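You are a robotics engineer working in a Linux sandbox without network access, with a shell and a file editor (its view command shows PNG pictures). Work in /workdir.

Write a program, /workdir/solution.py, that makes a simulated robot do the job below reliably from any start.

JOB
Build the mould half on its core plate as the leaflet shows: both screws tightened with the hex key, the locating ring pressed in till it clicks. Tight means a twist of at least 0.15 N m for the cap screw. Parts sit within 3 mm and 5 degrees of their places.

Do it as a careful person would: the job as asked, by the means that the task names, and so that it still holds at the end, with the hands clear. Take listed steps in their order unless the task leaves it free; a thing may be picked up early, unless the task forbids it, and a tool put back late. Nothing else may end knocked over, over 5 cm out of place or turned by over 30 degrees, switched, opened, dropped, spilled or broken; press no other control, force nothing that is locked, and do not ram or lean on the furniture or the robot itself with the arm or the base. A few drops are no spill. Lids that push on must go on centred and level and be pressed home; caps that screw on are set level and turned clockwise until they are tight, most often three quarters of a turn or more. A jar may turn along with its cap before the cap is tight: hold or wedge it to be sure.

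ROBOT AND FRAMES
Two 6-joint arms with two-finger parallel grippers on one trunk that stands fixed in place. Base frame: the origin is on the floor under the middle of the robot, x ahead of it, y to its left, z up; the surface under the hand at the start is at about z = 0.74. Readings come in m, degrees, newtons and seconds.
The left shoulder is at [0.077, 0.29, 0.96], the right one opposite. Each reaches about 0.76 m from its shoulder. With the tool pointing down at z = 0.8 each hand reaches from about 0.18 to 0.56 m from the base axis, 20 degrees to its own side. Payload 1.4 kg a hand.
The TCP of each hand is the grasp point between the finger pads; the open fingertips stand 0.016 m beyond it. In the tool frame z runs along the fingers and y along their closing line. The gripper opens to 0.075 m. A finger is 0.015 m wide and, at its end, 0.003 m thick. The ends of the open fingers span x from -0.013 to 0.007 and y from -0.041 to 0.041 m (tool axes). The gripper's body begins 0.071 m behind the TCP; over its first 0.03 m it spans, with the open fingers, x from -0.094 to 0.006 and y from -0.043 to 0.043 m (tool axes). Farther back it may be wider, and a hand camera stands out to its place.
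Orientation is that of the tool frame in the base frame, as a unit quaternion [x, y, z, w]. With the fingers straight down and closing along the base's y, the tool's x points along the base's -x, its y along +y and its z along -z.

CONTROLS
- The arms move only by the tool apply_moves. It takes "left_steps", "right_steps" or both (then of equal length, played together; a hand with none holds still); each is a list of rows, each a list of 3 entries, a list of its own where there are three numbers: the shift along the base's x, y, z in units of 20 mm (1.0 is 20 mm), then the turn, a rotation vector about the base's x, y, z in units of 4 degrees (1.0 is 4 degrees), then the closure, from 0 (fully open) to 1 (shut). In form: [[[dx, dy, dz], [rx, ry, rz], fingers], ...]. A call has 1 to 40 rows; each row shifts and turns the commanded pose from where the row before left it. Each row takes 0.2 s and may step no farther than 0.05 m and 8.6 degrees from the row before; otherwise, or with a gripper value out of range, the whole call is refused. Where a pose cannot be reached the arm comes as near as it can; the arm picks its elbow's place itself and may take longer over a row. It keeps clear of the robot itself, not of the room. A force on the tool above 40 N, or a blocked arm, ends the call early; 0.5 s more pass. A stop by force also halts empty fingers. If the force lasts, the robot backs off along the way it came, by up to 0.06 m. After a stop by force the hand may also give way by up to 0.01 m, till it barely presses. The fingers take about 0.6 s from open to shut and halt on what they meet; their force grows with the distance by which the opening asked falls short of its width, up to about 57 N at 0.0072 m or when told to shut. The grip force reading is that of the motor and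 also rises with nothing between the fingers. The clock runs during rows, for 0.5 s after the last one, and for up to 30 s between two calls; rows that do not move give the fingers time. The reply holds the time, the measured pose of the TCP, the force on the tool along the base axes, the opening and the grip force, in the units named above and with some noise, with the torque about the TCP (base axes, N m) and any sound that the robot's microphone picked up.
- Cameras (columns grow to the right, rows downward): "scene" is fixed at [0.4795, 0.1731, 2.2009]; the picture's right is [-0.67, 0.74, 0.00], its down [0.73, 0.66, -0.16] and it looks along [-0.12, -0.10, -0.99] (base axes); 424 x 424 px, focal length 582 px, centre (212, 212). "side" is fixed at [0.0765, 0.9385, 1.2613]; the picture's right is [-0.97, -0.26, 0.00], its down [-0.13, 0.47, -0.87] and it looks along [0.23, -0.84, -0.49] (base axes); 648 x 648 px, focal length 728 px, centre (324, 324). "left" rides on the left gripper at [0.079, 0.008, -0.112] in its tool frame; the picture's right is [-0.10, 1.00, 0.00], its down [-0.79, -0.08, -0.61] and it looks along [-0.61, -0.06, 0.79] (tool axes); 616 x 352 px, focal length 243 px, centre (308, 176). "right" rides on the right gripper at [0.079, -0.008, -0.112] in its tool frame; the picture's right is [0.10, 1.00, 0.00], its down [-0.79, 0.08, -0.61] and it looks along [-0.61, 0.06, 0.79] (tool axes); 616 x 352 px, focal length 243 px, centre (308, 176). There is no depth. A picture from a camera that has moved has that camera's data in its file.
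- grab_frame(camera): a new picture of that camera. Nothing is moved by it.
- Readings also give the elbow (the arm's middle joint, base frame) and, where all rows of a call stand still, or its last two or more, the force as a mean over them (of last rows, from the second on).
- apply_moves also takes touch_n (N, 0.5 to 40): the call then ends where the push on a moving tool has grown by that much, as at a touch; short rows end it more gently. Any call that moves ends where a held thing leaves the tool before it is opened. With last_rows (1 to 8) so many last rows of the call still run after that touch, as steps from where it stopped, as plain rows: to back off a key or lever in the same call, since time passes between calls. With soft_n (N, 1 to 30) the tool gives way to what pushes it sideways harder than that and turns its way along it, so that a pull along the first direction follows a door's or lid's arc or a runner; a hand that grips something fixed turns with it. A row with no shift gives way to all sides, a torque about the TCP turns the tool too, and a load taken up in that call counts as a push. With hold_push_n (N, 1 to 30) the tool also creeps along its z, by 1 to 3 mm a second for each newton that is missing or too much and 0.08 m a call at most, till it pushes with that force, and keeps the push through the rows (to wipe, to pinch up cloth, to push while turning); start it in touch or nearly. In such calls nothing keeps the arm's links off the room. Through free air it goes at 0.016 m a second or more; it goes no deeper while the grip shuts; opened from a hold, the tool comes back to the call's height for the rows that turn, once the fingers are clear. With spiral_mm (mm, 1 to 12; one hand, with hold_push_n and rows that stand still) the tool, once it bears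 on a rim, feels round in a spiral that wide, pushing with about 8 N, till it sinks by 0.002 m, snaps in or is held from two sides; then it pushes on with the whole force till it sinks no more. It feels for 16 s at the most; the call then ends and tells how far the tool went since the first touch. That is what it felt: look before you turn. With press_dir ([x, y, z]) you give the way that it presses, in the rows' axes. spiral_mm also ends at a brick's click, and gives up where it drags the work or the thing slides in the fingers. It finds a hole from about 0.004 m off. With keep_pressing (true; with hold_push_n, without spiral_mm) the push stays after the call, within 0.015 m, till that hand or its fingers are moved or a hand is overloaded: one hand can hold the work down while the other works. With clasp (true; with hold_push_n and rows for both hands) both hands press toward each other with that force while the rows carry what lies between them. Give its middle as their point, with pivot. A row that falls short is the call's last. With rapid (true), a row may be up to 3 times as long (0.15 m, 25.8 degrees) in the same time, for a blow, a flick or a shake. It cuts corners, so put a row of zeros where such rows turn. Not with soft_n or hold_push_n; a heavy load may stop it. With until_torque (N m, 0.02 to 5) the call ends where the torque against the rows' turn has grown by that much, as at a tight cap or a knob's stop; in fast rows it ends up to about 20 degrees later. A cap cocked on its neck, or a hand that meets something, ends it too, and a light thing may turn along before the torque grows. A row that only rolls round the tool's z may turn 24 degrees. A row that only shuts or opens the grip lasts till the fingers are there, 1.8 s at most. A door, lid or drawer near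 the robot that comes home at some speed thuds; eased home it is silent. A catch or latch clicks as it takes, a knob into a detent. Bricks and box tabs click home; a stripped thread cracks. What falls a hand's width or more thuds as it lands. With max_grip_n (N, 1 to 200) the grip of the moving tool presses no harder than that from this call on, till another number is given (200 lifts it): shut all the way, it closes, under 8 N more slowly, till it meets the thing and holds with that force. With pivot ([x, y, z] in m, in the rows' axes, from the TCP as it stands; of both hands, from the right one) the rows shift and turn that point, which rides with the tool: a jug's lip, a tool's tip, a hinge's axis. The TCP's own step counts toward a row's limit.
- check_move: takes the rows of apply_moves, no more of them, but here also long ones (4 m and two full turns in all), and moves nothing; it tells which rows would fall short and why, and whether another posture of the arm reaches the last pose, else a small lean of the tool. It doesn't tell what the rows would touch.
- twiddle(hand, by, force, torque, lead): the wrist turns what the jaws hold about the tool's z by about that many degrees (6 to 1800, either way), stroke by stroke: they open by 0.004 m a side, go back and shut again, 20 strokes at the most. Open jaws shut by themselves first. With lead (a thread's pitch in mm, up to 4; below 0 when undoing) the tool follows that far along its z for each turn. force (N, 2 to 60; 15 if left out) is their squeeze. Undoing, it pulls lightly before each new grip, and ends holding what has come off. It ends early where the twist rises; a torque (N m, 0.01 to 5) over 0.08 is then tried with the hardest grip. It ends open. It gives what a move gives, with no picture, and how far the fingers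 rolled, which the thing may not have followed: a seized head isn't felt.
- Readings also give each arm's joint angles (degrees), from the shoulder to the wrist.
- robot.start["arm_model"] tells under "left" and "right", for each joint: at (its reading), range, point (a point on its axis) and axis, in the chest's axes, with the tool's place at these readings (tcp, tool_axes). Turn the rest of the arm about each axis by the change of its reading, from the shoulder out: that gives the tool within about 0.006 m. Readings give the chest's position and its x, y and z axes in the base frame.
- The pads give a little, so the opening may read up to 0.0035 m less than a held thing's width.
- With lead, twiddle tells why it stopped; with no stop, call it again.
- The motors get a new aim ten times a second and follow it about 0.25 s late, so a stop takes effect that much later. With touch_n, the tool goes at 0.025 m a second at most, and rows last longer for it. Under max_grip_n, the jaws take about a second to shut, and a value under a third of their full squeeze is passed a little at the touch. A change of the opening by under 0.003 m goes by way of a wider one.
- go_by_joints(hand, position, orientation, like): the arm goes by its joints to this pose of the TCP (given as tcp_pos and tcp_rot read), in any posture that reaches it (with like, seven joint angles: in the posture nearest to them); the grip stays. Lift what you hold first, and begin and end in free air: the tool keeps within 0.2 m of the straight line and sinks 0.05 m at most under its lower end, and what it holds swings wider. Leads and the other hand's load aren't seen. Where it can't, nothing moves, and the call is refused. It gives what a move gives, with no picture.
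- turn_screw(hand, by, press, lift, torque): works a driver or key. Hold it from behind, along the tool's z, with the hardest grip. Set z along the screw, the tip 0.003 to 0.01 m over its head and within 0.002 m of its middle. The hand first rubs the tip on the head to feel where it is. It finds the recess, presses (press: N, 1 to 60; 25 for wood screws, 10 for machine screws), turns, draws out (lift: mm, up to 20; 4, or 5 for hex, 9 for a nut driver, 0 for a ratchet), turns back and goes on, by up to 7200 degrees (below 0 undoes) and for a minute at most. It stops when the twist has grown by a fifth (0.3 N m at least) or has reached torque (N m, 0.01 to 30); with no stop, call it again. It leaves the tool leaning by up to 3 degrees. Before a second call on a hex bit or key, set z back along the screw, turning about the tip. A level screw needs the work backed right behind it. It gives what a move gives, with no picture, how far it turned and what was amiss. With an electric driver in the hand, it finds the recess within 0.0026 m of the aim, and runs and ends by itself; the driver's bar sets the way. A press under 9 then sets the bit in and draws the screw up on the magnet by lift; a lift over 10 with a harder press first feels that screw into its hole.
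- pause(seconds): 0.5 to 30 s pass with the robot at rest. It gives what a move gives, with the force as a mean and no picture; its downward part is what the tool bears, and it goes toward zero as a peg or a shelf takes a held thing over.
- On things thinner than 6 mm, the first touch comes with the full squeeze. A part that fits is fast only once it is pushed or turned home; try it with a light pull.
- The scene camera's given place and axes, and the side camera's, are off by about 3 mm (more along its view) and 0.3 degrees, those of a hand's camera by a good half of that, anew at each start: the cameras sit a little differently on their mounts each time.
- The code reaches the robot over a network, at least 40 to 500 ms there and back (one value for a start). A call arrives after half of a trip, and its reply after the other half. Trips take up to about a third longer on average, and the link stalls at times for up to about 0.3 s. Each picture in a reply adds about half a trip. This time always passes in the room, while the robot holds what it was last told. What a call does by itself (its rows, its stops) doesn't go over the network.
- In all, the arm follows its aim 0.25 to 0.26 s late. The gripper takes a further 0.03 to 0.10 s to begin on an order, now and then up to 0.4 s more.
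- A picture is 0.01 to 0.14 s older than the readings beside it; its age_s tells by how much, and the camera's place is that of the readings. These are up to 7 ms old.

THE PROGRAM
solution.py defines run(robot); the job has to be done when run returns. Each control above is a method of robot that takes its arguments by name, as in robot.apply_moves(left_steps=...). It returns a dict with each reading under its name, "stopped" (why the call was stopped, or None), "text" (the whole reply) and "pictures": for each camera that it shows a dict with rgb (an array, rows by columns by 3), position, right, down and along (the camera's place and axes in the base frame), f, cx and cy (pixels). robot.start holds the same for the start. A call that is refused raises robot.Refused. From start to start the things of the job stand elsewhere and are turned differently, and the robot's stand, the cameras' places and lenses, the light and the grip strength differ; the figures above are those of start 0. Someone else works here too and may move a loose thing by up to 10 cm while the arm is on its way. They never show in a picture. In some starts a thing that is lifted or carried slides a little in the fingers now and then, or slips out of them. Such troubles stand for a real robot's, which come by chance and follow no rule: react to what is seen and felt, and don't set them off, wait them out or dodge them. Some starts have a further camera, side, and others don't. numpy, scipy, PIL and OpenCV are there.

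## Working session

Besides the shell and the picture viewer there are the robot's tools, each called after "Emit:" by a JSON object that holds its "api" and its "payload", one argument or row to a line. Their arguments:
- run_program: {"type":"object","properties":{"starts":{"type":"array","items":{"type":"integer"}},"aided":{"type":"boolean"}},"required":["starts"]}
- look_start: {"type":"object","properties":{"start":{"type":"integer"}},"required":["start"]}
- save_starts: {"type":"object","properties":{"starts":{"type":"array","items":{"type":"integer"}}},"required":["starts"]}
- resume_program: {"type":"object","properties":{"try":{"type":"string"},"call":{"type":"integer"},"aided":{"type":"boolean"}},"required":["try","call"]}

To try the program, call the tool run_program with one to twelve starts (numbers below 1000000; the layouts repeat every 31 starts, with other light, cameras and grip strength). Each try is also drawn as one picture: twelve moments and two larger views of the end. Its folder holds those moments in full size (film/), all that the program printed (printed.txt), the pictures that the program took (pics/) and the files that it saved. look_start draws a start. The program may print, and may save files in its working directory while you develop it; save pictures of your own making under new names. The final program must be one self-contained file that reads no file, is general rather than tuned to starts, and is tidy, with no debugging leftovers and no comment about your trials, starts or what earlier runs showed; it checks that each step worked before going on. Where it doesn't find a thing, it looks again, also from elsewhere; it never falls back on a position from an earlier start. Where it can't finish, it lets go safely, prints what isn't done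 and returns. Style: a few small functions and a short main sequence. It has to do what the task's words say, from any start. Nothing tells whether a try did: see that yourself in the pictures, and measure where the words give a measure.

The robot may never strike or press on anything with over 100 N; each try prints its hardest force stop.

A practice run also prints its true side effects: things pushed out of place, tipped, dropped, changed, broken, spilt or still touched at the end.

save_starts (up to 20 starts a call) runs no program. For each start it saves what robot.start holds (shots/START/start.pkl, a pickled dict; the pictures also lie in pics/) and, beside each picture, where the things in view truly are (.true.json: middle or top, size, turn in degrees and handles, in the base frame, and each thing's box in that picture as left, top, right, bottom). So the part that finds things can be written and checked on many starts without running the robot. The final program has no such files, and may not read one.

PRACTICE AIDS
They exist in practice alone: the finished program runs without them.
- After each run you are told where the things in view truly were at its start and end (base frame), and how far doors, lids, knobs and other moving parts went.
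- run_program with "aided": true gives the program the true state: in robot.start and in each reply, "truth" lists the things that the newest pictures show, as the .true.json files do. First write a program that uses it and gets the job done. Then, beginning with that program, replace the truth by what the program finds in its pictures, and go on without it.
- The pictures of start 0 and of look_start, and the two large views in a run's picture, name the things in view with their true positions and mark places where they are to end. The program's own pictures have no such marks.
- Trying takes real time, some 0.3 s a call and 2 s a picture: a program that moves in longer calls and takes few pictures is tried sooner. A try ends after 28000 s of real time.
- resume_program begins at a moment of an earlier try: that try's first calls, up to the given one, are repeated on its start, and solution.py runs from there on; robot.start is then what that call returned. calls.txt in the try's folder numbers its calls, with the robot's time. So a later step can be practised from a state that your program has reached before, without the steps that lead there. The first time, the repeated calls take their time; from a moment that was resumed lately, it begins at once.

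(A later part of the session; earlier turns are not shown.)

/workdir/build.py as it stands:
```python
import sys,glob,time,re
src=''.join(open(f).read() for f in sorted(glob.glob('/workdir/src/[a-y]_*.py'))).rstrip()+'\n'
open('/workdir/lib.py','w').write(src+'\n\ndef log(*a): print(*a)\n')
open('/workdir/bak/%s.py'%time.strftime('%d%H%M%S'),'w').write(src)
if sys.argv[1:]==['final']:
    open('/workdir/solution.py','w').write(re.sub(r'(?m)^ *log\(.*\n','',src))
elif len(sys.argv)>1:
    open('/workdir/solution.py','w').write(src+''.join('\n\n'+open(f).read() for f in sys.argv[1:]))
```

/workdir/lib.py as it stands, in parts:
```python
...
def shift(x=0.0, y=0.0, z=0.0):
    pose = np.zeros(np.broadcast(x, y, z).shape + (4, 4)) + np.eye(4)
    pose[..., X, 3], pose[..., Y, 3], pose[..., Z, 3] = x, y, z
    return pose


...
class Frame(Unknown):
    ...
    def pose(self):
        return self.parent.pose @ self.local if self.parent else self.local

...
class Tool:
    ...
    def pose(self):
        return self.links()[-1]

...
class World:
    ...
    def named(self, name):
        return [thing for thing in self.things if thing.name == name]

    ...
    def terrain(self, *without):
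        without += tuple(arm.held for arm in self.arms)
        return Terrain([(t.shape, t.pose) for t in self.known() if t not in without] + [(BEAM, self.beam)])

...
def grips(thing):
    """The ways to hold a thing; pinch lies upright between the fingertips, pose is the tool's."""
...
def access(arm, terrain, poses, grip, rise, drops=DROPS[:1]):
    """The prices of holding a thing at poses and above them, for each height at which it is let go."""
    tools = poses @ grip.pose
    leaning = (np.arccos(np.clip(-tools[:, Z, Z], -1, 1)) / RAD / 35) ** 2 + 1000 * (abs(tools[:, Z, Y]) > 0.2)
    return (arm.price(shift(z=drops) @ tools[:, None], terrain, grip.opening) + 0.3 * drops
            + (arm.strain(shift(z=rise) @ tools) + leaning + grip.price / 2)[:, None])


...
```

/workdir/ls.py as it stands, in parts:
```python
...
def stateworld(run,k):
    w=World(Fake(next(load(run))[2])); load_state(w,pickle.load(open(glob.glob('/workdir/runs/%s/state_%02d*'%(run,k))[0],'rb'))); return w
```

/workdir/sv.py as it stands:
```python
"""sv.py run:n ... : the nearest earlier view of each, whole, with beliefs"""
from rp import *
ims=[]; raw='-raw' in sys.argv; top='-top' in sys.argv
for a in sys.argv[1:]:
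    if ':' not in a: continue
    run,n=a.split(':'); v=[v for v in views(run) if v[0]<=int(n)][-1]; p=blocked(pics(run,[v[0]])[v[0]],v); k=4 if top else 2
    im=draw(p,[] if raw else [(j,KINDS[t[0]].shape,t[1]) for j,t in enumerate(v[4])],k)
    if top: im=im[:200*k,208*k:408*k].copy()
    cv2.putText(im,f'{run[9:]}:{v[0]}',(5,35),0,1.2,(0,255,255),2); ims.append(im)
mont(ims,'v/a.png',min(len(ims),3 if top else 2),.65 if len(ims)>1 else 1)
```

```bash
cd /workdir && cat src/a_geometry.py src/b_vision.py
```

```text
"""Builds the mould half on its core plate.

One filter keeps the places of all things and the errors of both arms, from edges
in the pictures. Lengths are in mm, angles in degrees, poses are 4 x 4 matrices.
"""
import collections
import functools
import itertools

import cv2
import numpy as np
from numpy.linalg import inv, norm
from scipy.ndimage import map_coordinates
from scipy.spatial import ConvexHull, KDTree
from scipy.spatial.transform import Rotation

X, Y, Z = range(3)
BOTH = (1, -1)
RAD = np.pi / 180
TABLE = 740.0
RANDOM = np.random.default_rng(0)


class Trouble(Exception):
    """A step did not work."""


class Moved(Trouble):
    """Things do not stand as they were thought to."""


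class Stopped(Trouble):
    """A move ended early."""


# ---------------------------------------------------------------- poses

def shift(x=0.0, y=0.0, z=0.0):
    pose = np.zeros(np.broadcast(x, y, z).shape + (4, 4)) + np.eye(4)
    pose[..., X, 3], pose[..., Y, 3], pose[..., Z, 3] = x, y, z
    return pose


def turn(axis, degrees):
    angle = np.radians(degrees)
    pose = np.zeros(angle.shape + (4, 4)) + np.eye(4)
    i, j = (axis + 1) % 3, (axis + 2) % 3
    pose[..., i, i] = pose[..., j, j] = np.cos(angle)
    pose[..., j, i], pose[..., i, j] = np.sin(angle), -np.sin(angle)
    return pose


def twist(step):
    """The pose for a shift and a rotation vector."""
    step = np.asarray(step, float)
    pose = shift(*step[..., :3].T)
    pose[..., :3, :3] = Rotation.from_rotvec(step[..., 3:] * RAD).as_matrix()
    return pose


def gap(start, end):
    """The shift and rotation vector that lead from one pose to another, in the first one's axes."""
    step = inv(start) @ end
    return np.concatenate([step[..., :3, 3], Rotation.from_matrix(step[..., :3, :3]).as_rotvec() / RAD], -1)


def adjoint(pose):
    """Carries small twists from a pose's own axes into its parent's."""
    x, y, z = pose[:3, 3] * RAD
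    matrix = np.zeros((6, 6))
    matrix[:3, :3] = matrix[3:, 3:] = pose[:3, :3]
    matrix[:3, 3:] = [[0, -z, y], [z, 0, -x], [-y, x, 0]] @ pose[:3, :3]
    return matrix


def spread_of(sigma, about=np.eye(4)):
    """The covariance of a pose that may be shifted along and turned about some axes, given in its own."""
    return adjoint(about) @ np.diag(np.square(sigma)) @ adjoint(about).T


def level_axes(pose):
    """The base frame's axes at a pose's origin, in the pose's own axes."""
    return inv(pose) @ shift(*pose[:3, 3])


def rotate(pose, vectors):
    return vectors @ pose[..., :3, :3].swapaxes(-1, -2)


def carry(pose, points):
    return rotate(pose, points) + pose[..., None, :3, 3]


# ---------------------------------------------------------------- shapes
# An edge point is a row: place, direction, and the radius of the rod whose outline it is.

def line(start, end, radius=0.0):
    way = np.subtract(end, start, dtype=float)
    count = max(1, round(norm(way)))
    places = start + np.outer((np.arange(count) + 0.5) / count, way)
    return np.c_[places, np.tile([*way / norm(way), radius], (count, 1))]


def circle(x, y, z, radius, count=None):
    angle = np.linspace(0, 2 * np.pi, count or round(6.3 * radius), endpoint=False)
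    cos, sin, zero = np.cos(angle), np.sin(angle), 0 * angle
    return np.c_[x + radius * cos, y + radius * sin, z + zero, -sin, cos, zero, zero]


def holes(spots, z, radius):
    return [circle(x, y, z, radius) for x, y in spots]


def box(length, width, low, high, x=0.0, y=0.0):
    """A solid: its corners and its edges."""
    corners = np.array([(x + i * length / 2, y + j * width / 2, z) for i in BOTH for j in BOTH for z in (low, high)])
    return corners, [line(a, b) for a, b in itertools.combinations(corners, 2) if np.sum(a != b) == 1]


def rounded(solid, radius):
    """A box grown all round by a radius; only its outline shows."""
    ways = np.array([way for way in itertools.product((-1, 0, 1), repeat=3) if any(way)])
    corners = solid[0][:, None] + radius * ways / norm(ways, axis=1, keepdims=True)
    return corners.reshape(-1, 3), [edge + np.eye(7)[6] * side * radius for edge in solid[1] for side in BOTH]


def rod(radius, low, high, x=0.0, y=0.0):
    corners = np.vstack([circle(x, y, z, radius, 12)[:, :3] for z in (low, high)])
    sides = [line((x, y, low), (x, y, high), side * radius) for side in BOTH]
    return corners, sides + [circle(x, y, z, radius) for z in (low, high)]


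def bevelled(radius, height, by):
    """A disc whose upper edge is broken."""
    corners, edges = rod(radius, 0, height - by)
    return np.vstack([corners, rod(radius - by, 0, height)[0]]), edges[:3] + [circle(0, 0, height, radius - by)]


class Shape:
    """Convex solids with further edges drawn on them; the origin is the middle of the foot."""

    def __init__(self, solids, marks=()):
        self.solids = [np.array(corners, float) for corners, _ in solids]
        self.corners = np.vstack(self.solids)
        self.size, self.top = np.ptp(self.corners, axis=0), self.corners[:, Z].max()
        edges = [edge for _, some in solids for edge in some] + list(marks)
        self.edges = np.random.default_rng(0).permutation(np.vstack(edges))
        self.body = RANDOM.dirichlet(np.full(len(self.solids[0]), 2 / len(self.solids[0])), 150) @ self.solids[0]
        self.body[::2, Z] = self.solids[0][:, Z].max()
        planes = [np.unique(ConvexHull(c).equations.round(4), axis=0) for c in self.solids]
        self.planes = np.stack([np.resize(p, (max(map(len, planes)), 4)) for p in planes], 1).astype('f4')

    def hides(self, eye, points, margin):
        """Which points this shape, grown by a margin, hides from an eye (all in its own axes)."""
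        slope = self.planes[..., :3] @ (points - eye).T.astype('f4') + 1e-9
        reach = (margin - self.planes @ np.r_[eye, 1]).astype('f4')[..., None] / slope
        enters, leaves = np.where(slope < 0, reach, 0).max(0), np.where(slope > 0, reach, 1).min(0)
        return (enters < leaves).any(0)

    def facing(self, eye, count):
        """Of so many edge points, those that the shape turns to an eye."""
        edges = self.edges[:count].copy()
        aside = np.cross(edges[:, 3:6], edges[:, :3] - eye)
        room = (aside ** 2).sum(1) - edges[:, 6] ** 2
        edges[:, :3] += aside * (edges[:, 6] / np.sqrt(np.maximum(room, 1)))[:, None]
        return edges[(room > edges[:, 6] ** 2) & ~self.hides(eye, edges[:, :3], -0.1)]


CENTRE = [(0, 0)]
CAVITIES = [(17 * i, 16 * j) for i in BOTH for j in BOTH]
GUIDES = [(46 * i, 0) for i in BOTH]
PILLARS = [(74 * i, 18 * j) for i in BOTH for j in BOTH]
THREADS = [(74 * i, 0) for i in BOTH]


def leaflet_shape():
    """A sheet with a printed grid; it leans back along x from its lower edge."""
    def spot(up, across, back=0):
        return up * 0.5 + back, 210 - across, up * 0.866 + 2
    steps = np.linspace(0, 304, 12)
    strips = [([spot(up, across, back) for up in pair for across in (0, 420) for back in (0, 0.1)], [])
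              for pair in zip(steps, steps[1:])]
    rows = [line(spot(up, 0), spot(up, 420)) for up in (0, 98, 187, 273, 304)]
    sides = [line(spot(0, across), spot(304, across)) for across in (0, 420)]
    columns = [line(spot(98, across), spot(273, across)) for across in (88, 168, 249, 330)]
    return Shape(strips, rows + 2 * sides + columns)


# hue: the middle of a coloured thing's hues; seats: where it goes on the core plate; gates: the heights over
# its seat at which it enters a hole; falls: how it may lie after a fall.
Kind = collections.namedtuple('Kind', 'shape hue pinches seats gates falls', defaults=(None, (), (), (), ()))
# Where the fingers may take a thing: its width there, the height of their tips, the tool's yaw and shifts.
Pinch = collections.namedtuple('Pinch', 'width height yaw offsets', defaults=(0, (0,)))


def seats(spots, z):
    return [shift(x, y, z) for x, y in spots]


def plate(length, height, marks, hue, level, gate):
    pinch = Pinch(56, 0.8, 0, (0, 12, -12, 25, -25, 40, -40))
    return Kind(Shape([box(length, 56, 0, height)], marks), hue, [pinch], seats(CENTRE, level), [gate])


def bolt(head, shank, neck, top, hue, places, gates):
    lying = turn(Y, 90 - (head - shank) / neck / RAD)
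    return Kind(Shape([rod(head, neck, top), rod(shank, 1.6, neck)]), hue, [Pinch(12, top - 11.5)], places, gates, [lying])


KINDS = {
    'leaflet': Kind(leaflet_shape()),
    'core plate': Kind(Shape([box(180, 90, 0, 24)] + [rod(3.9, 24, 83.5, *s) for s in GUIDES]
                             + [rod(3.9, 24, 93.5, *s) for s in PILLARS],
                             holes(CAVITIES, 24, 11.2) + holes(CENTRE, 24, 3) + holes(THREADS, 24, 3.6))),
    'rack': Kind(Shape([box(210, 80, 0, 36, 90, 24)])),
    'clamp plate': plate(180, 12, holes(PILLARS + THREADS, 12, 4.6) + holes(CENTRE, 12, 19.1), None, 86, 8),
    'pin retainer': plate(116, 12, holes(GUIDES, 12, 4) + holes(CAVITIES + CENTRE, 12, 6.2), 2, 60, 24),
    'ejector plate': plate(116, 9, holes(GUIDES, 9, 4.1), 222, 72, 12),
    'support plate': plate(116, 10, holes(GUIDES, 10, 4) + holes(CAVITIES + CENTRE, 10, 3.15), None, 24, 60),
    'spacer block': Kind(Shape([box(24, 56, 0, 62)], [circle(0, y, z, 4.1) for y in (-18, 0, 18) for z in (0, 62)]), None,
                         [Pinch(56, 42), Pinch(24, 46, 90)], seats(THREADS, 24), [70], [turn(Y, 90), turn(X, 90)]),
    'locating ring': Kind(Shape([bevelled(17.9, 12.15, 0.8)], holes(CENTRE, 12.15, 8.9)), 39, [Pinch(36, 2)],
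                          seats(CENTRE, 94.5), [4]),
    'core insert': Kind(Shape([rod(10.8, 15.3, 22.6), rod(8.6, 0, 15.3)], holes(CENTRE, 22.6, 3.8) + holes(CENTRE, 0, 3.1)),
                        22, [Pinch(22, 12.5), Pinch(18, -1)], seats(CAVITIES, 1), [23, 15.5], [turn(Y, 82), turn(Y, 180)]),
    'return spring': Kind(Shape([rod(9.6, 0, 26)], holes(CENTRE, 26, 4.6) + holes(CENTRE, 0, 4.6)), 43,
                          [Pinch(19, 8)], seats(GUIDES, 34), [50], [turn(Y, 90)]),
    'sprue puller': bolt(5.7, 2.85, 51, 57, 38, seats(CENTRE, 15), [57, 50, 19]),
    'ejector pin': bolt(5.6, 2.85, 63, 69, None, seats(CAVITIES, 3), [69, 62, 31, 21]),
    'cap screw': bolt(6.1, 3.6, 81.2, 88.9, None, seats(THREADS, 23.5), [74.5, 62.5]),
    'hex key': Kind(Shape([rounded(box(61.7, 8, 74.6, 84), 4), rod(3.2, 1, 70.6)]), 18,
                    [Pinch(16, 64, 0, (0, -10)), Pinch(70, 69, 90)], (), [30], [turn(X, 86.5)]),
}
RACK_PLACES = {'ejector pin': seats([(0, 0), (45, 0), (90, 0), (135, 0)], 6), 'sprue puller': seats([(180, 0)], 6),
               'cap screw': seats([(22.5, 48), (67.5, 48)], 6), 'hex key': seats([(140, 48)], 6)}


def joined(items):
    """One shape from several with their poses."""
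    return Shape([(carry(pose, corners), []) for shape, pose in items for corners in shape.solids],
                 [np.c_[carry(pose, shape.edges[:, :3]), rotate(pose, shape.edges[:, 3:6]), shape.edges[:, 6]]
                  for shape, pose in items])


# ---------------------------------------------------------------- pictures

class Picture:
    """A camera's picture. Pixels are complex numbers; poses are given in the camera's axes."""

    def __init__(self, data):
        self.rgb = np.asarray(data['rgb'])
        self.focal, self.centre = data['f'], complex(data['cx'] - 0.5, data['cy'] - 0.5)
        self.told = shift(*np.multiply(data['position'], 1000))
        axes = np.transpose([data['right'], data['down'], data['along']])
        self.told[:3, :3] = Rotation.from_matrix(axes).as_matrix()
        image = cv2.GaussianBlur(self.rgb.astype('f4'), (0, 0), 0.5)
        self.slopes = [cv2.Scharr(image, -1, 1 - i, i, scale=1 / 32) for i in (0, 1)]
        across, down = self.slopes
        xx, yy, xy = (cv2.transform(p, np.ones((1, 3))) for p in (across * across, down * down, across * down))
        self.tensor = cv2.merge([xx - yy, 2 * xy, xx + yy])
        self.grain = 3 + 4 * float(np.quantile(self.tensor[::4, ::4, 2], 0.4))
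        self.white = np.full(3, 150.0)
        self.fields, self.blockers, self.unexplained = {}, [], np.ones(self.rgb.shape[:2], 'u1')

    def pixels(self, points):
        return self.centre + (points[..., X] + 1j * points[..., Y]) * (self.focal / np.maximum(points[..., Z], 1))

    def inside(self, pixels, border=3):
        rows, columns = self.rgb.shape[:2]
        return (abs(pixels.real - columns / 2) < columns / 2 - border) & (abs(pixels.imag - rows / 2) < rows / 2 - border)

    def trace(self, pose, edges):
        """The pixels of edge points, and their ways in pixels per mm."""
        points = carry(pose, edges[:, :3])
        pixels = self.pixels(points)
        return pixels, self.pixels(points + rotate(pose, edges[:, 3:6])) - pixels

    def field(self, blur):
        """Each pixel's doubled edge direction, long on clear edges that stand out from those around."""
        if blur not in self.fields:
            tensor = cv2.GaussianBlur(self.tensor, (0, 0), blur)
            field = tensor[..., :2] / -(tensor[..., 2:] + self.grain / blur)
            self.fields[blur] = (field - 0.7 * cv2.blur(field, (17, 17))) * self.unexplained[..., None]
        return self.fields[blur]

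    def cover(self, shape, pose, only_edges=False):
        """Leaves what a known shape covers, or only its edges, out of further searches."""
        if only_edges:
            for pixel in self.trace(pose, shape.facing(inv(pose)[:3, 3], 4000))[0]:
                cv2.circle(self.unexplained, (round(pixel.real), round(pixel.imag)), 1, 0, -1)
        for corners in [] if only_edges else shape.solids:
            points = carry(pose, corners)
            if points[:, Z].max() > 30:
                pixels = self.pixels(np.maximum(points, (-np.inf, -np.inf, 10)))
                cv2.fillConvexPoly(self.unexplained, cv2.convexHull(np.c_[pixels.real, pixels.imag].round().astype('i4')), 0)
        for field in self.fields.values():
            field[self.unexplained == 0] = 0

    def colours(self, points, skip=None):
        """The colours at those of the points that are in view."""
        pixels = self.pixels(points[self.unblocked(points, skip)]).round()
        return self.rgb[pixels.imag.astype(int), pixels.real.astype(int)].astype('f4')

    def agreement(self, poses, edges, blur):
        """How well the picture's edges run along the given ones, for each pose."""
        scores = []
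        for some in np.array_split(poses.astype('f4'), 1 + len(poses) * len(edges) // 30000):
            pixels, ways = self.trace(some, edges.astype('f4'))
            seen = sample(self.field(blur), pixels, cv2.INTER_NEAREST).view('c8')[..., 0]
            scores.append((seen * ways.conj() / (ways + 1e-9)).real.mean(-1))
        return np.concatenate(scores)

    def unblocked(self, points, skip=None):
        """Which points are in view, hidden by nothing that is known."""
        pixels = self.pixels(points)
        free = self.inside(pixels) & (points[:, Z] > 20)
        for owner, shape, back, margin, frame in self.blockers:
            near = free & (pixels.real > frame[0]) & (pixels.real < frame[1])
            near &= (pixels.imag > frame[2]) & (pixels.imag < frame[3])
            if owner is not skip and near.any():
                free[near] = ~shape.hides(back[:3, 3], carry(back, points[near]), margin)
        return free

    def block(self, owner, shape, pose, margin):
        pixels = self.pixels(carry(pose, shape.corners))
        frame = pixels.real.min() - 9, pixels.real.max() + 9, pixels.imag.min() - 9, pixels.imag.max() + 9
        self.blockers.append((owner, shape, inv(pose), margin, frame))

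    def outline(self, shape, pose, skip=None, count=900):
        """The visible edge points of a shape, and their share of those that face the camera."""
        edges = shape.facing(inv(pose)[:3, 3], count)
        free = self.unblocked(carry(pose, edges[:, :3]), skip)
        return edges[free], free.sum() / max(len(free), 1)

    def nearest_edges(self, pixels, normals, reach):
        """How far along each normal an edge lies, and how clear it is (0 to 1)."""
        steps = np.arange(-reach - 0.5, reach + 0.6, 0.5)
        across, down = (sample(s, pixels[:, None] + normals[:, None] * steps, cv2.INTER_CUBIC) for s in self.slopes)
        cos, sin = normals.real[:, None, None].astype('f4'), normals.imag[:, None, None].astype('f4')
        steep, askew = (np.sqrt(np.einsum('ijk,ijk->ij', s, s)) for s in (across * cos + down * sin, down * cos - across * sin))
        before, here, after = steep[:, :-2], steep[:, 1:-1], steep[:, 2:]
        peaks = (here >= before) & (here > after) & (here > 1.8 * askew[:, 1:-1])
        best = np.arange(len(pixels)), (peaks * np.sqrt(here) * np.exp(-(steps[1:-1] / reach) ** 2)).argmax(1)
        before, here, after, found = before[best], here[best], after[best], peaks[best]
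        between = found * 0.25 * (before - after) / np.minimum(before - 2 * here + after, -1e-6)
        return steps[best[1] + 1] + between, found * here ** 2 / (here ** 2 + self.grain)

    def leverage(self, pose, edges):
        """Edge pixels, normals, pixels per mm along them, and how a twist moves them along the normals."""
        pixels, ways = self.trace(pose, edges)
        normals = 1j * ways / (abs(ways) + 1e-9)
        outward = ((pixels - self.centre) * normals.conj()).real / self.focal
        depth = carry(pose, edges[:, :3])[:, Z:]
        pull = (np.c_[normals.real, normals.imag, -outward] * self.focal / depth) @ pose[:3, :3]
        return pixels, normals, abs(ways), np.c_[pull, np.cross(edges[:, :3], pull) * RAD]

    def search(self, pose, edges, spread):
        """The twist, among those likely under a covariance, that best lays the edges on the picture's."""
        root = np.linalg.cholesky(spread)
        doubt = np.quantile(norm(self.leverage(pose, edges)[3] @ root, axis=1), 0.8)
        best, scale = np.zeros((1, 6)), 1.5
        while doubt * scale > 1.2:
            count = int(np.clip(8 * (doubt * scale) ** 2, 120, 2500))
            tries = np.r_[best, np.resize(best, (count, 6)) + scale * RANDOM.normal(size=(count, 6)) @ root.T]
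            score = self.agreement(pose @ twist(tries), edges, 2.0 if doubt * scale > 6 else 1.0)
            score -= 0.002 * ((tries @ inv(root).T) ** 2).sum(1)
            best, scale = tries[np.argsort(-score)[:max(3, count // 60)]], scale * 0.55
        return best[0]

    def match(self, shape, pose, spread, skip=None):
        """Fits a shape near a pose of a given covariance; None if too little of it is in view."""
        edges, share = self.outline(shape, pose, skip)
        if len(edges) < 25:
            return None
        step, prior = self.search(pose, edges[:130], spread), inv(spread)
        if norm(step) > 3:
            edges, share = self.outline(shape, pose @ twist(step), skip)
            if len(edges) < 25:
                return None
        for reach in (3.5, 2.5, 1.5, 1.5):
            pixels, normals, length, lever = self.leverage(pose @ twist(step), edges)
            offsets, clear = self.nearest_edges(pixels, normals, reach)
            change = np.zeros(6)
            for _ in range(3):
                miss = offsets - lever @ change
                weight = 1.5 * clear * np.minimum(length, 1.5) / (1 + (3 * miss / reach) ** 2) ** 2
                gain = lever.T * weight @ lever
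                change = np.linalg.solve(gain + prior, lever.T @ (weight * offsets) - prior @ step)
            step = step + change
        support = np.average(clear * (abs(miss) < 0.8), weights=length)
        return Match(step, gain, support, share, step @ prior @ step)


def sample(image, pixels, method):
    return cv2.remap(image, pixels.real.astype('f4'), pixels.imag.astype('f4'), method)


Match = collections.namedtuple('Match', 'step gain support share surprise')
```

```bash
cd /workdir && cat src/c_belief.py src/d_find.py; cat dev.py x_main.py x_drop.py; cat sm.sh sm2.sh
```

```text
# ---------------------------------------------------------------- what is believed

class Belief:
    """The joint covariance of all unknowns."""

    def __init__(self):
        self.unknowns, self.cov = [], np.zeros((0, 0))

    def correct(self, jacobian, spread, step, gain):
        link = self.cov @ jacobian.T @ inv(spread)
        self.cov -= link @ (spread - inv(inv(spread) + gain)) @ link.T
        self.cov = (self.cov + self.cov.T) / 2
        steps = (link @ step).reshape(-1, 6)
        for unknown, numbers, pose in zip(self.unknowns, steps, twist(steps)):
            unknown.nudge(numbers, pose)


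class Unknown:
    """Six estimated numbers."""

    def __init__(self, belief, sigma, value=0.0):
        self.belief, self.value = belief, np.zeros(6) + value
        self.slots = slice(len(belief.cov), len(belief.cov) + 6)
        belief.unknowns.append(self)
        belief.cov = np.pad(belief.cov, (0, 6))
        self.doubt(spread_of(sigma))

    def doubt(self, spread, keep=1.0):
        """Keeps so much of what is known and adds new uncertainty."""
        cov, keep = self.belief.cov, np.ones(6) * keep
        self.value *= keep
        cov[self.slots] *= keep[:, None]
        cov[:, self.slots] *= keep
        cov[self.slots, self.slots] += spread

    def nudge(self, numbers, _):
        self.value += numbers


class Frame(Unknown):
    """An estimated pose, relative to a parent or to the robot's base frame."""

    def __init__(self, belief, sigma, local, parent=None):
        super().__init__(belief, sigma)
        self.local, self.parent = local, parent

    def nudge(self, _, pose):
        self.local = self.local @ pose

    @property
    def pose(self):
        return self.parent.pose @ self.local if self.parent else self.local

    def jacobian(self):
        matrix = self.parent.jacobian() if self.parent else np.zeros((6, len(self.belief.cov)))
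        matrix[:, self.slots] = adjoint(self.pose)
        return matrix

    def relative_to(self, other):
        """How the unknowns move this frame, in its own axes, against another one."""
        return adjoint(inv(self.pose)) @ (self.jacobian() - (other.jacobian() if other else 0))

    def attach(self, parent):
        """Gives it another parent, where it is."""
        matrix, cov = self.relative_to(parent), self.belief.cov
        cov[self.slots] = matrix @ cov
        cov[:, self.slots] = cov @ matrix.T
        self.local, self.parent = inv(parent.pose) @ self.pose if parent else self.pose, parent

    def rebase(self, axes):
        """Gives it other axes, where it is."""
        matrix, cov = adjoint(inv(axes)), self.belief.cov
        cov[self.slots] = matrix @ cov[self.slots]
        cov[:, self.slots] = cov[:, self.slots] @ matrix.T
        self.local = self.local @ axes

    def put(self, parent, local, spread):
        self.parent, self.local = parent, local
        self.doubt(spread, keep=0)


class Thing(Frame):
    """A thing of the job. Its holes are those on the rack and the core plate in which it may stand."""

    def __init__(self, belief, name, kind):
        super().__init__(belief, np.ones(6), np.eye(4))
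        self.name, self.kind, self.shape = name, kind, kind.shape
        self.lost, self.fallen, self.fitted = True, False, False
        self.seen, self.match, self.holes = None, None, {}
        self.round = abs(self.shape.size[X] - self.shape.size[Y]) < 0.1
        self.flat = self.shape.size[X] > 8 * self.shape.top
        self.symmetries = turn(Z, np.arange(0, 360, 15 if self.round else 180))

    @property
    def known(self):
        return not self.lost and getattr(self.parent, 'known', True)

    @property
    def upright(self):
        return self.pose[Z, Z] > 0.9

    def lose(self):
        """It may have fallen anywhere near its last place."""
        self.attach(None)
        self.lost = self.fallen = True

    def sits(self, base, seat, slack=2.5):
        """Whether it is in a seat, at most so far above its floor."""
        x, y, z = (self.local - seat)[:3, 3]
        return not self.lost and self.parent is base and np.hypot(x, y) < 2.5 and z < slack

    def resting(self, attitude):
        """Its pose on a level at the origin."""
        return shift(z=-carry(attitude, self.shape.corners)[:, Z].min()) @ attitude

    def rests(self, toppled):
        """The ways in which it may rest on a level; the things from the rack cannot stand."""
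        attitudes = [np.eye(4), *(self.kind.falls if toppled else ())]
        return [self.resting(attitude) for attitude in attitudes[self.name in RACK_PLACES:]]


# ---------------------------------------------------------------- the arms' geometry

JOINT_AXES = Z, Y, Y, Y, X, Z
JOINT_STEPS = shift(), shift(20), shift(z=264), shift(-60, 0, 245), shift(z=74), shift()
JOINT_LOW, JOINT_HIGH = np.array([-125, -60, 14, -88, -88, -118]), np.array([125, 118, 170, 88, 88, 118])
WRIST_TO_TCP = shift(44.3, 0, 166.2)
OPENING = 75.0


def links(joints):
    """The poses of the six joints and of the tool, from the shoulder."""
    poses = [np.eye(4)]
    for axis, step, angle in zip(JOINT_AXES, JOINT_STEPS, np.moveaxis(joints, -1, 0)):
        poses.append(poses[-1] @ step @ turn(axis, angle))
    return poses[1:] + [poses[-1] @ WRIST_TO_TCP]


def solve(pose):
    """The joint angles for tool poses given from the shoulder."""
    x, y, z = np.moveaxis((pose @ inv(WRIST_TO_TCP))[..., :3, 3], -1, 0)
    swing = np.arctan2(y, x)
    axes = turn(Z, -swing / RAD) @ pose
    pitch = np.arctan2(axes[..., X, Z], axes[..., Z, Z]) % (2 * np.pi)
    out, up = np.hypot(x, y) - 74 * np.sin(pitch) - 20, z - 74 * np.cos(pitch)
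    upper, lower = 264, np.hypot(245, 60)
    bend = np.arccos(np.clip((out ** 2 + up ** 2 - upper ** 2 - lower ** 2) / (2 * upper * lower), -1, 1))
    lean = np.arctan2(out, up) - np.arctan2(lower * np.sin(bend), upper + lower * np.cos(bend))
    elbow = bend + np.arctan2(60, 245)
    wrist = -np.arcsin(np.clip(axes[..., Y, Z], -1, 1)), np.arctan2(axes[..., Y, X], axes[..., Y, Y])
    return np.stack([swing, lean, elbow, pitch - lean - elbow, *wrist], -1) / RAD


def screws(poses):
    """The twist that a degree of each joint gives."""
    return np.transpose([adjoint(pose)[:, 3 + axis] for pose, axis in zip(poses, JOINT_AXES)])


def weight_torques(joints):
    """The torques of the arm's own weight, in N m."""
    poses = np.array(links(joints)[:6])
    places = poses[:, :3, 3]
    middles = (places + np.r_[places[1:], carry(poses[5], np.array([[0, 0, 140]]))]) / 2
    masses = np.array([0, 1.5, 1.0, 0.47, 0.4, 0.7])
    moments = np.cross([masses[i:] @ (middles[i:] - places[i]) for i in range(6)], [0, 0, -9.81e-3])
    return (moments * poses[range(6), :3, JOINT_AXES]).sum(1)


@functools.lru_cache(maxsize=None)
def gripper_shape(opening):
    """The fingers and the gripper's body in tool axes, with the edges that the hand's camera sees."""
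    profile = [(16, -7.5, 2.7), (13.5, -9.5, 3.2), (4, -16, 5), (-8, -24, 7.7), (-25, -36, 13.8), (-55, -68, 25.5)]
    solids, marks = [], []
    for side in BOTH:
        rings = [[(x, side * (opening / 2 + y), z) for x, y in ((back, 0), (back, thick), (6, thick), (6, 0))]
                 for z, back, thick in profile]
        solids += [(np.vstack(rings[:4]), []), (np.vstack(rings[3:]), [])]
        marks += [line(a[2], b[2]) for a, b in zip(rings, rings[1:])]
        rear = [(x, side * (opening / 2 + y), z) for x, y, z in FINGER_REAR]
        marks += [line(a, b) for a, b in zip(rear, rear[1:])]
    solids += [(box(100, max(opening + 52, 90), -101, -55, -44)[0], [])]
    return Shape(solids, marks)


FINGER_REAR = [(0, 0.6, 19), (-8, 1.2, 19), (-18, 2.3, 17), (-40, 2.3, -18)]


class Tool:
    """Where a gripper truly is: the joint readings with their estimated errors."""
    PLAY = np.array([0.11, 0.03, 0.03, 0.06, 0.06, 0.06])

    def __init__(self, belief, side):
        self.shoulder = shift(60, 300 * side, 960)
        self.base = Frame(belief, (20, 4, 3, 0.4, 0.6, 0.1), self.shoulder @ turn(Y, -0.8))
        self.offset = Unknown(belief, (1.2, 0.9, 0.9, 3.5, 2.2, 3))
        self.sag = Unknown(belief, (0.001, 0.03, 0.04, 0.15, 0.2, 0.2), (0, 0.04, 0.09, 0.35, 0.5, 0.3))
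        self.play = Unknown(belief, self.PLAY)
        self.joints = self.torques = np.zeros(6)
        self.known = None, None

    def read(self, joints):
        keep = 0.9 * np.exp(-abs(joints - self.joints) / (0.5, 8, 8, 8, 2, 2))
        stretch = np.exp((22 - joints[2]) / 12) * np.array([0, 1, -2, 1, 0, 0]) * np.sqrt(1 - keep[2] ** 2)
        self.play.doubt(spread_of(self.PLAY * np.sqrt(1 - keep ** 2)) + np.outer(stretch, stretch), keep)
        self.joints, self.torques = joints, weight_torques(joints)

    def anchor(self):
        """However wrong the angles are, the fingertips begin within some millimetres of where they are read."""
        jacobian, gain = adjoint(inv(self.pose)) @ self.jacobian(), np.diag([1, 1, 1, 0, 0, 0]) / 7 ** 2
        spread, miss = jacobian @ self.base.belief.cov @ jacobian.T, gap(self.pose, self.shoulder @ links(self.joints)[-1])
        self.base.belief.correct(jacobian, spread, inv(inv(spread) + gain) @ gain @ miss, gain)

    def links(self):
        joints = self.joints + self.offset.value + self.sag.value * self.torques + self.play.value
        if not np.array_equal(joints, self.known[0]):
            self.known = joints, np.array(links(joints))
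        return self.base.pose @ self.known[1]

    @property
    def pose(self):
        return self.links()[-1]

    def jacobian(self):
        matrix, twists = self.base.jacobian(), screws(self.links())
        matrix[:, self.offset.slots] = matrix[:, self.play.slots] = twists
        matrix[:, self.sag.slots] = twists * self.torques
        return matrix

    def errors(self, joints):
        return self.offset.value + self.sag.value * weight_torques(joints) + self.play.value

    def pose_at(self, joints):
        return self.base.pose @ links(joints + self.errors(joints))[-1]

    def joints_for(self, poses):
        """The joint readings at which the tool truly has these poses, which lie near each other."""
        joints = solve(inv(self.base.pose) @ poses)
        return joints - self.errors(np.median(joints.reshape(-1, 6), 0) - self.offset.value)

# ---------------------------------------------------------------- finding things

def flat(points):
    return points[..., X] + 1j * points[..., Y]


def on_plane(picture, camera, pixels, height):
    """Where the rays through pixels meet a level, as x + iy."""
    slant = (pixels - picture.centre) / picture.focal
    rays = rotate(camera, np.c_[slant.real, slant.imag, np.ones(len(slant))])
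    return flat(camera[:3, 3]) + flat(rays) * (height - camera[Z, 3]) / np.minimum(rays[:, Z], -1e-3)


def worth_searching(spots, camera, margin):
    """Which spots on the table lie within the arms' reach and are not seen at a grazing angle."""
    reach = np.minimum(abs(spots - 60 - 300j), abs(spots - 60 + 300j))
    steep = abs(spots - flat(camera[:3, 3])) < 1.3 * (camera[Z, 3] - TABLE) + margin
    return (reach < 750 + margin) & (spots.real > -150) & (steep | (camera[Z, 3] > TABLE + 550))


def edge_pixels(picture, camera, blur, margin):
    """Pixels on clear edges over the table that no known thing explains, and their directions."""
    field, power = picture.field(blur).view('c8')[..., 0], picture.tensor[..., 2]
    rows, columns = np.nonzero((abs(field) > 0.35) & (power > picture.grain / 2))
    pixels, ways = columns + 1j * rows, np.exp(0.5j * np.angle(field[rows, columns]))
    beside = [map_coordinates(power, (p.imag, p.real), order=1) for p in (pixels + 1j * ways, pixels - 1j * ways)]
    spots = on_plane(picture, camera, pixels, TABLE)
    keep = (power[rows, columns] > np.maximum(*beside)) & worth_searching(spots, camera, margin)
    return pixels[keep], ways[keep]


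def table_colour(picture, camera, places, last):
    """The colour of the table round some places on it; the last one if too little of it shows."""
    spots = np.resize(places or 450 + 1j * np.linspace(-400, 400, 9), 3000) + flat(RANDOM.normal(0, 70, (3000, 2)))
    colours = picture.colours(carry(inv(camera), shift(spots.real, spots.imag, TABLE)[spots.real > 170, :3, 3]))
    return np.quantile(colours, 0.7, axis=0) if len(colours) > 250 else last


def looks_like(picture, thing, pose):
    """Whether the colours at a pose, taken against the table's, are those of a thing; None if glare hides them."""
    if thing.name in ('leaflet', 'rack'):
        return True
    colours = picture.colours(carry(pose, thing.shape.body), thing)
    colours = colours[colours.max(1) < 235] / picture.white
    if len(colours) < 15:
        return None if thing.kind.hue else True
    hue, saturation, value = cv2.cvtColor(colours.astype('f4')[None], cv2.COLOR_RGB2HSV)[0].T
    if thing.kind.hue:
        tinted = saturation > 0.4
        if tinted.mean() < 0.3:
            return None if np.median(value) > 1.1 else False
        return bool(abs(np.median((hue[tinted] - thing.kind.hue + 180) % 360) - 180) < 10)
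    if thing.name in ('spacer block', 'cap screw'):
        around = picture.colours(carry(pose, 1.7 * thing.shape.edges[:200, :3] - 0.7 * thing.shape.corners.mean(0)))
        light = np.quantile(around / picture.white, 0.75) if thing.lost and len(around) and not thing.round else 1
        return bool(np.mean((value < 0.7 * light) & (saturation * value < 0.15)) > 0.5)
    if thing.name == 'ejector pin':
        return bool(np.mean(saturation * np.minimum(value, 0.5) < 0.15) > 0.5)
    return bool(np.mean((saturation < 0.3) & (value > 0.2)) > 0.5)


def lay_on_edges(picture, camera, anchors, size):
    """Places and yaws that lay some level edge of a thing on some edge in the picture."""
    pixels, ways = edge_pixels(picture, camera, 2.0 if size > 100 else 1.0, size)
    some = RANDOM.permutation(np.repeat(np.arange(len(pixels)), int(2 + size / 6)))[:120000]
    anchors, pixels = RANDOM.choice(anchors, len(some)), pixels[some]
    spots, ahead = (on_plane(picture, camera, p, TABLE + anchors[:, Z])
                    for p in (pixels, pixels + ways[some] * RANDOM.choice(BOTH, len(some))))
    yaws = np.angle((ahead - spots) / flat(anchors[:, 3:]))
    return spots - np.exp(1j * yaws) * flat(anchors), yaws


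def guesses(picture, camera, shape, rest, borne, count=10):
    """The likeliest poses of a shape that rests in a given way; borne tells where its middle may be."""
    edges = shape.facing(carry(inv(rest), np.array([[0, 40, 2000]]))[0], 1500)
    level = edges[abs(rotate(rest, edges[:, 3:6])[:, Z]) < 0.15]
    straight = abs(level[:, 3:6]).max(1) == 1
    level = level[straight] if straight.mean() > 0.15 else level
    spots, yaws = lay_on_edges(picture, camera, np.c_[carry(rest, level[:, :3]), rotate(rest, level[:, 3:6])],
                               shape.size.max())
    middles = spots + np.exp(1j * yaws) * flat(carry(rest, shape.solids[0]).mean(0))
    sensible = worth_searching(spots, camera, shape.size.max() / 2) & borne(np.c_[middles.real, middles.imag])
    if shape is KINDS['leaflet'].shape:
        behind = ((flat(camera[:3, 3]) - spots) / np.exp(1j * yaws)).real / (camera[Z, 3] - TABLE)
        sensible &= (np.cos(yaws - np.angle(spots)) > 0.7) & (abs(spots) > 400) & (behind < 0.38)
    spots, yaws = spots[sensible], yaws[sensible]
    if not len(spots):
        return []
    rounds = ((level[:14], 2.0, len(spots) // 6 + 9, 0), (edges[:50], 2.0, 500, 0), (edges[:150], 2.0, 100, 4),
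              (edges[:150], 1.3, 50, 2), (edges[:200], 1.0, 100, 0))
    for points, blur, keep, jitter in rounds:
        poses = shift(spots.real, spots.imag, TABLE) @ turn(Z, yaws / RAD) @ rest
        best = np.argsort(-picture.agreement(inv(camera) @ poses, points, blur))
        if keep <= 100:
            best = best[np.sort(np.unique(np.round(spots[best] / 5), return_index=True)[1])]
        spots, yaws, poses = spots[best[:keep]], yaws[best[:keep]], poses[best[:keep]]
        if jitter:
            noise = jitter * RANDOM.normal(size=(3, 8, len(spots))) * np.sign(np.arange(8))[:, None]
            spots, yaws = (spots + noise[0] + 1j * noise[1]).ravel(), (yaws + noise[2] * 2 / shape.size.max()).ravel()
    return poses[~np.tril(abs(spots[:, None] - spots) < 12, -1).any(1)][:count]

import pickle, sys, time, traceback, os
np.set_printoptions(precision=2, suppress=True, linewidth=200)
cv2.setNumThreads(1)
class Rec:
    """dev: records all calls"""
    def __init__(s, robot):
        s.r = robot; s.start = robot.start; s.Refused = robot.Refused; s.f = open('rec.pkl', 'wb'); s.n = 0; s.truth = robot.start.get('truth')
        pickle.dump(('start', {}, robot.start), s.f)
    def __getattr__(s, name):
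        def call(**kw):
            out = getattr(s.r, name)(**kw); s.n += 1
            pickle.dump((name, kw, out), s.f); s.f.flush()
            if out.get('truth'): s.truth = out['truth']
            if s.n > CAP[0]: raise KeyboardInterrupt
            return out
        return call
def devrun(main):
    look = World.look
    def noted(w, arm=None, *a, **k):
        p = look(w, arm, *a, **k); cam = arm.camera if arm else w.overhead
        with open('views.pkl', 'ab') as f:
            pickle.dump((REC[0].n, arm and arm.name, arm and (arm.opening, inv(cam.pose) @ arm.tool.pose), cam.pose, [(t.name, inv(cam.pose) @ t.pose, bool(arm and t is arm.held), t.seen, t.match and t.match[2:], getattr(t.parent, 'name', None)) for t in w.known()]), f)
        return p
    World.look = noted
    def run(robot):
        keep = sys.stdout; sys.stdout = open('out.txt', 'w', buffering=1); t = time.time(); r = REC[0] = Rec(robot)
        try: main(r)
        except BaseException: traceback.print_exc(file=sys.stdout)
        print('END calls', r.n, 'real %.0f cpu %.0f' % (time.time() - t, time.process_time()))
        sys.stdout = keep
    return run
REC = [None]; CAP = [2200]
def log(*a):
    print('[%d]' % (REC[0].n if REC[0] else 0), *a)
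def save_state(w, step):
    U = w.belief.unknowns; ref = lambda p: None if p is None else ('tool', [a.tool for a in w.arms].index(p)) if isinstance(p, Tool) else ('u', U.index(p))
    d = dict(step=step, cov=w.belief.cov, spots=w.spots, arms=[{k: getattr(a, k) for k in ('aim', 'closure', 'bias')} | dict(held=ref(a.held), hold=a.hold and tuple(a.hold)) for a in w.arms],
             U=[{k: (ref(v) if k == 'parent' else {ref(b): s for b, s in v.items()} if k == 'holes' else v) for k, v in vars(u).items() if k in ('value', 'local', 'parent', 'lost', 'fallen', 'fitted', 'holes')} for u in U])
    pickle.dump(d, open('state_%02d_%d.pkl' % (step, REC[0].n), 'wb'))
def load_state(w, d):
    U = w.belief.unknowns; de = lambda r: r and (w.arms[r[1]].tool if r[0] == 'tool' else U[r[1]])
    w.belief.cov, w.spots = d['cov'], d['spots']
    for u, s in zip(U, d['U']): vars(u).update({k: (de(v) if k == 'parent' else {de(b): x for b, x in v.items()} if k == 'holes' else v) for k, v in s.items()})
    for a, s in zip(w.arms, d['arms']): vars(a).update(s); a.held = de(a.held); a.hold = a.hold and Grip(*a.hold)
STATE = None
_persist = persist; STEP = [0]
def persist(w, *a):
    STEP[0] += 1
    if STATE and STEP[0] <= STATE['step']:
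        if STEP[0] == 1: load_state(w, STATE)
        return True
    log('=== STEP', STEP[0], a[0].__name__, a[1] if len(a) > 1 and isinstance(a[1], str) else '', 't=%.0f' % max(x.reply['time'] for x in w.arms))
    ok = _persist(w, *a); save_state(w, STEP[0]); return ok
run = devrun(run)
_take = take; DROP = {}
def take(arm, thing, grip, turned):
    _take(arm, thing, grip, turned)
    if not DROP:
        r = DROP['rng'] = np.random.default_rng(int(abs(arm.world.robot.start['left_tcp_pos'][0]) * 1e4) + int(arm.world.robot.start['pictures']['scene']['f'] * 100))
        DROP['todo'] = ['core insert', 'return spring', 'locating ring', 'spacer block', *r.choice(['support plate', 'pin retainer', 'ejector plate', 'clamp plate'], 2, replace=False), *r.choice(['ejector pin', 'sprue puller', 'cap screw', 'hex key'], 1)]
    if thing.name in DROP['todo']:
        DROP['todo'].remove(thing.name); h = DROP['rng'].uniform(1, 30)
        arm.rise(h); print('DROP', thing.name, round(thing.pose[2, 3] - TABLE))
        c = 1 - min(75, grip.width + 14) / 75; z = [0, 0, 0]
        arm.world.robot.apply_moves(**{arm.name + '_steps': [[z, z, c]] * 3}); arm.grip(0)
def tighten(world, screw):
    fetch(world, world.named('hex key'), lambda *way: best_stroke(screw, *way)[0])
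python build.py; (python smoke.py $(seq 0 15) > /tmp/s1 2>&1 & python smoke.py $(seq 16 30) > /tmp/s2 2>&1; wait); cat /tmp/s1 /tmp/s2 | grep -v "^[0-9]* \[\] calls.*\] \[\] False" | cut -c1-200 | head -30; cat /tmp/s1 /tmp/s2 | wc -l
cat /tmp/s1 /tmp/s2 | sed "s/'//g; s/ \[\]//g; s/ False//" | sed -E 's/(\.[0-9])[0-9]+/\1/g'| cut -c1-170
```

```bash
cd /workdir && cat ls.py ed.py lg.sh; ls runs | tail -10; ls runs/019_start103 | head -40 | tr '\n' ' '; grep -n "no arm" runs/019_start103/out.txt | head -3; grep -n "spacer" runs/019_start103/out.txt | tail -22 | cut -c1-170
```

```text
from rp import *
def load_state(w, d):
    U = w.belief.unknowns; de = lambda r: r and (w.arms[r[1]].tool if r[0] == 'tool' else U[r[1]])
    w.belief.cov, w.spots = d['cov'], d['spots']
    for u, s in zip(U, d['U']): vars(u).update({k: (de(v) if k == 'parent' else {de(b): x for b, x in v.items()} if k == 'holes' else v) for k, v in s.items()})
    for a, s in zip(w.arms, d['arms']): vars(a).update(s); a.held = de(a.held); a.hold = a.hold and Grip(*a.hold)
def stateworld(run,k):
    w=World(Fake(next(load(run))[2])); load_state(w,pickle.load(open(glob.glob('/workdir/runs/%s/state_%02d*'%(run,k))[0],'rb'))); return w
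import glob
def _f(a):
    fs=[f for f in glob.glob('/workdir/src/*.py')+['/workdir/dev.py','/workdir/x_main.py'] if a in open(f).read()]
    if len(fs)==1 and open(fs[0]).read().count(a)==1: return fs[0]
    print('EDIT FAILED',fs,a[:90])
def sub(a,b):
    f=_f(a)
    if f: s=open(f).read(); open(f,'w').write(s.replace(a,b))
def between(a,b,new):
    f=_f(a)
    if f:
        s=open(f).read(); i=s.index(a); j=s.find(b,i+1) if b else len(s)
        if j<0: print('EDIT FAILED end',b); open('/tmp/failed.txt','w').write(new)
        else: open(f,'w').write(s[:i]+new+s[j:])
# lg.sh run from to
awk -v a=$2 -v b=$3 '/^\[/{n=substr($1,2)+0} n>=a&&n<=b' runs/$1/out.txt | sed 's/  */ /g; s/\[ /[/g; s/ \]/]/g' | sed -E 's/(-?[0-9]+\.[0-9])[0-9]+/\1/g' | cut -c1-${4:-110}
018_start91
018_start92
019_start103
019_start105
019_start111
019_start113
019_start116
019_start93
019_start97
019_start99
calls.txt film film.png out.txt pics printed.txt rec.pkl solution.py state_01_57.pkl state_02_163.pkl state_03_182.pkl state_04_200.pkl state_05_226.pkl state_06_333.pkl state_07_374.pkl state_08_397.pkl state_09_417.pkl state_10_463.pkl state_11_487.pkl state_12_509.pkl state_13_533.pkl state_14_558.pkl state_15_581.pkl state_16_656.pkl state_17_656.pkl state_18_657.pkl views.pkl 220:no arm can bring the spacer block to its place
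222:no arm can bring the spacer block to its place
225:no arm can bring the spacer block to its place
9:[1]   found spacer block  [444.16 171.43 740.  ] 1.0 [0.86 1.   0.03]
10:[1]   found spacer block  [421.86 260.07 740.  ] 1.0 [0.84 1.   0.05]
210:[581] === STEP 16 install spacer block t=1133
211:[581] plan spacer block right tilt 58 x 0 w 24 price 12.3 take 4.7 use 6.0 
213:DROP spacer block 44
216:the spacer block slipped out of the fingers
217:[603]   found spacer block  [406.87 131.49 752.  ] -0.0 [0.75 0.99 0.02]
218:[605]   found spacer block  [378.55  75.4  752.01] 0.0 [0.66 0.89 1.11]
220:no arm can bring the spacer block to its place
222:no arm can bring the spacer block to its place
223:[621]   found spacer block  [406.9 131.5 752. ] -0.0 [0.77 1.   0.03]
225:no arm can bring the spacer block to its place
226:[633]   found spacer block  [373.96  78.87 752.  ] 0.0 [0.74 0.99 0.02]
228:no arm can bring the spacer block to its place
229:[645]   found spacer block  [402.88 134.06 752.  ] 0.0 [0.56 1.   0.95]
230:[645] plan spacer block right tilt -45 x 0 w 56 price 27.7 take 10.4 use 6.9 RELAY [ 423.81 -169.87  742.29]
231:[647]   LOST spacer block [ 0.25  1.   38.54]
233:the spacer block is not where it was
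234:[654]   found spacer block  [374.13  78.84 752.  ] 0.0 [0.74 1.   0.01]
235:[656]   found spacer block  [376.71  78.39 752.01] -0.0 [0.65 1.   1.02]
237:no arm can bring the spacer block to its place
240:Not done: fitting the spacer block, fitting the spacer block, fitting the clamp plate, fitting the cap screw, fitting the cap screw, tightening a cap screw, tightenin
```

```bash
cd /workdir && python build.py && python sv.py 019_start103:621 019_start103:633 && cat > t20.py <<'E'
from ls import *
w=stateworld('019_start103',16)
for t in w.things:
    if t.name in('spacer block','clamp plate','core plate'): print(t.name,t.lost,t.pose[:3,3].round(),t.pose[:3,:3].round(2).tolist())
s=w.named('spacer block')[0]; s.lost=False
ter=w.terrain(s)
for arm in w.arms:
  for back in (0,3,6,9):
    best=[]
    for g in grips(s):
        g2=g._replace(pose=g.pose@shift(z=-back))
        p=access(arm,ter,s.pose@s.symmetries,g2,20)[:,0].min()
        if p<1000: best.append((round(p),g.width,round(np.degrees(np.arctan2(-g.pose[2,0],-g.pose[2,2])))))
    print(arm.name,back,sorted(best)[:8])
E
python t20.py
```

```text
core plate False [561. -32. 740.] [[0.27, 0.96, 0.0], [-0.96, 0.27, -0.0], [-0.0, -0.0, 1.0]]
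clamp plate False [427.  10. 740.] [[0.22, -0.98, -0.0], [0.98, 0.22, 0.0], [-0.0, -0.0, 1.0]]
spacer block False [377.  78. 752.] [[-0.0, -0.87, 0.49], [-0.0, 0.49, 0.87], [-1.0, -0.0, -0.0]]
spacer block False [421. 258. 740.] [[0.22, -0.98, 0.0], [0.98, 0.22, 0.0], [-0.0, 0.0, 1.0]]
left 0 [(14, 56, -45)]
left 3 [(3, 56, -70), (5, 56, -55), (8, 56, -45), (9, 56, 72)]
left 6 [(0, 56, -100), (0, 56, -85), (0, 56, 100), (1, 56, -70), (1, 56, 85), (3, 56, -55), (7, 56, -45), (9, 56, 72)]
left 9 [(0, 56, -100), (0, 56, -85), (0, 56, 100), (1, 56, -115), (1, 56, -70), (1, 56, 85), (1, 56, 115), (2, 56, -55)]
right 0 []
right 3 []
right 6 []
right 9 [(1, 56, 115)]
```

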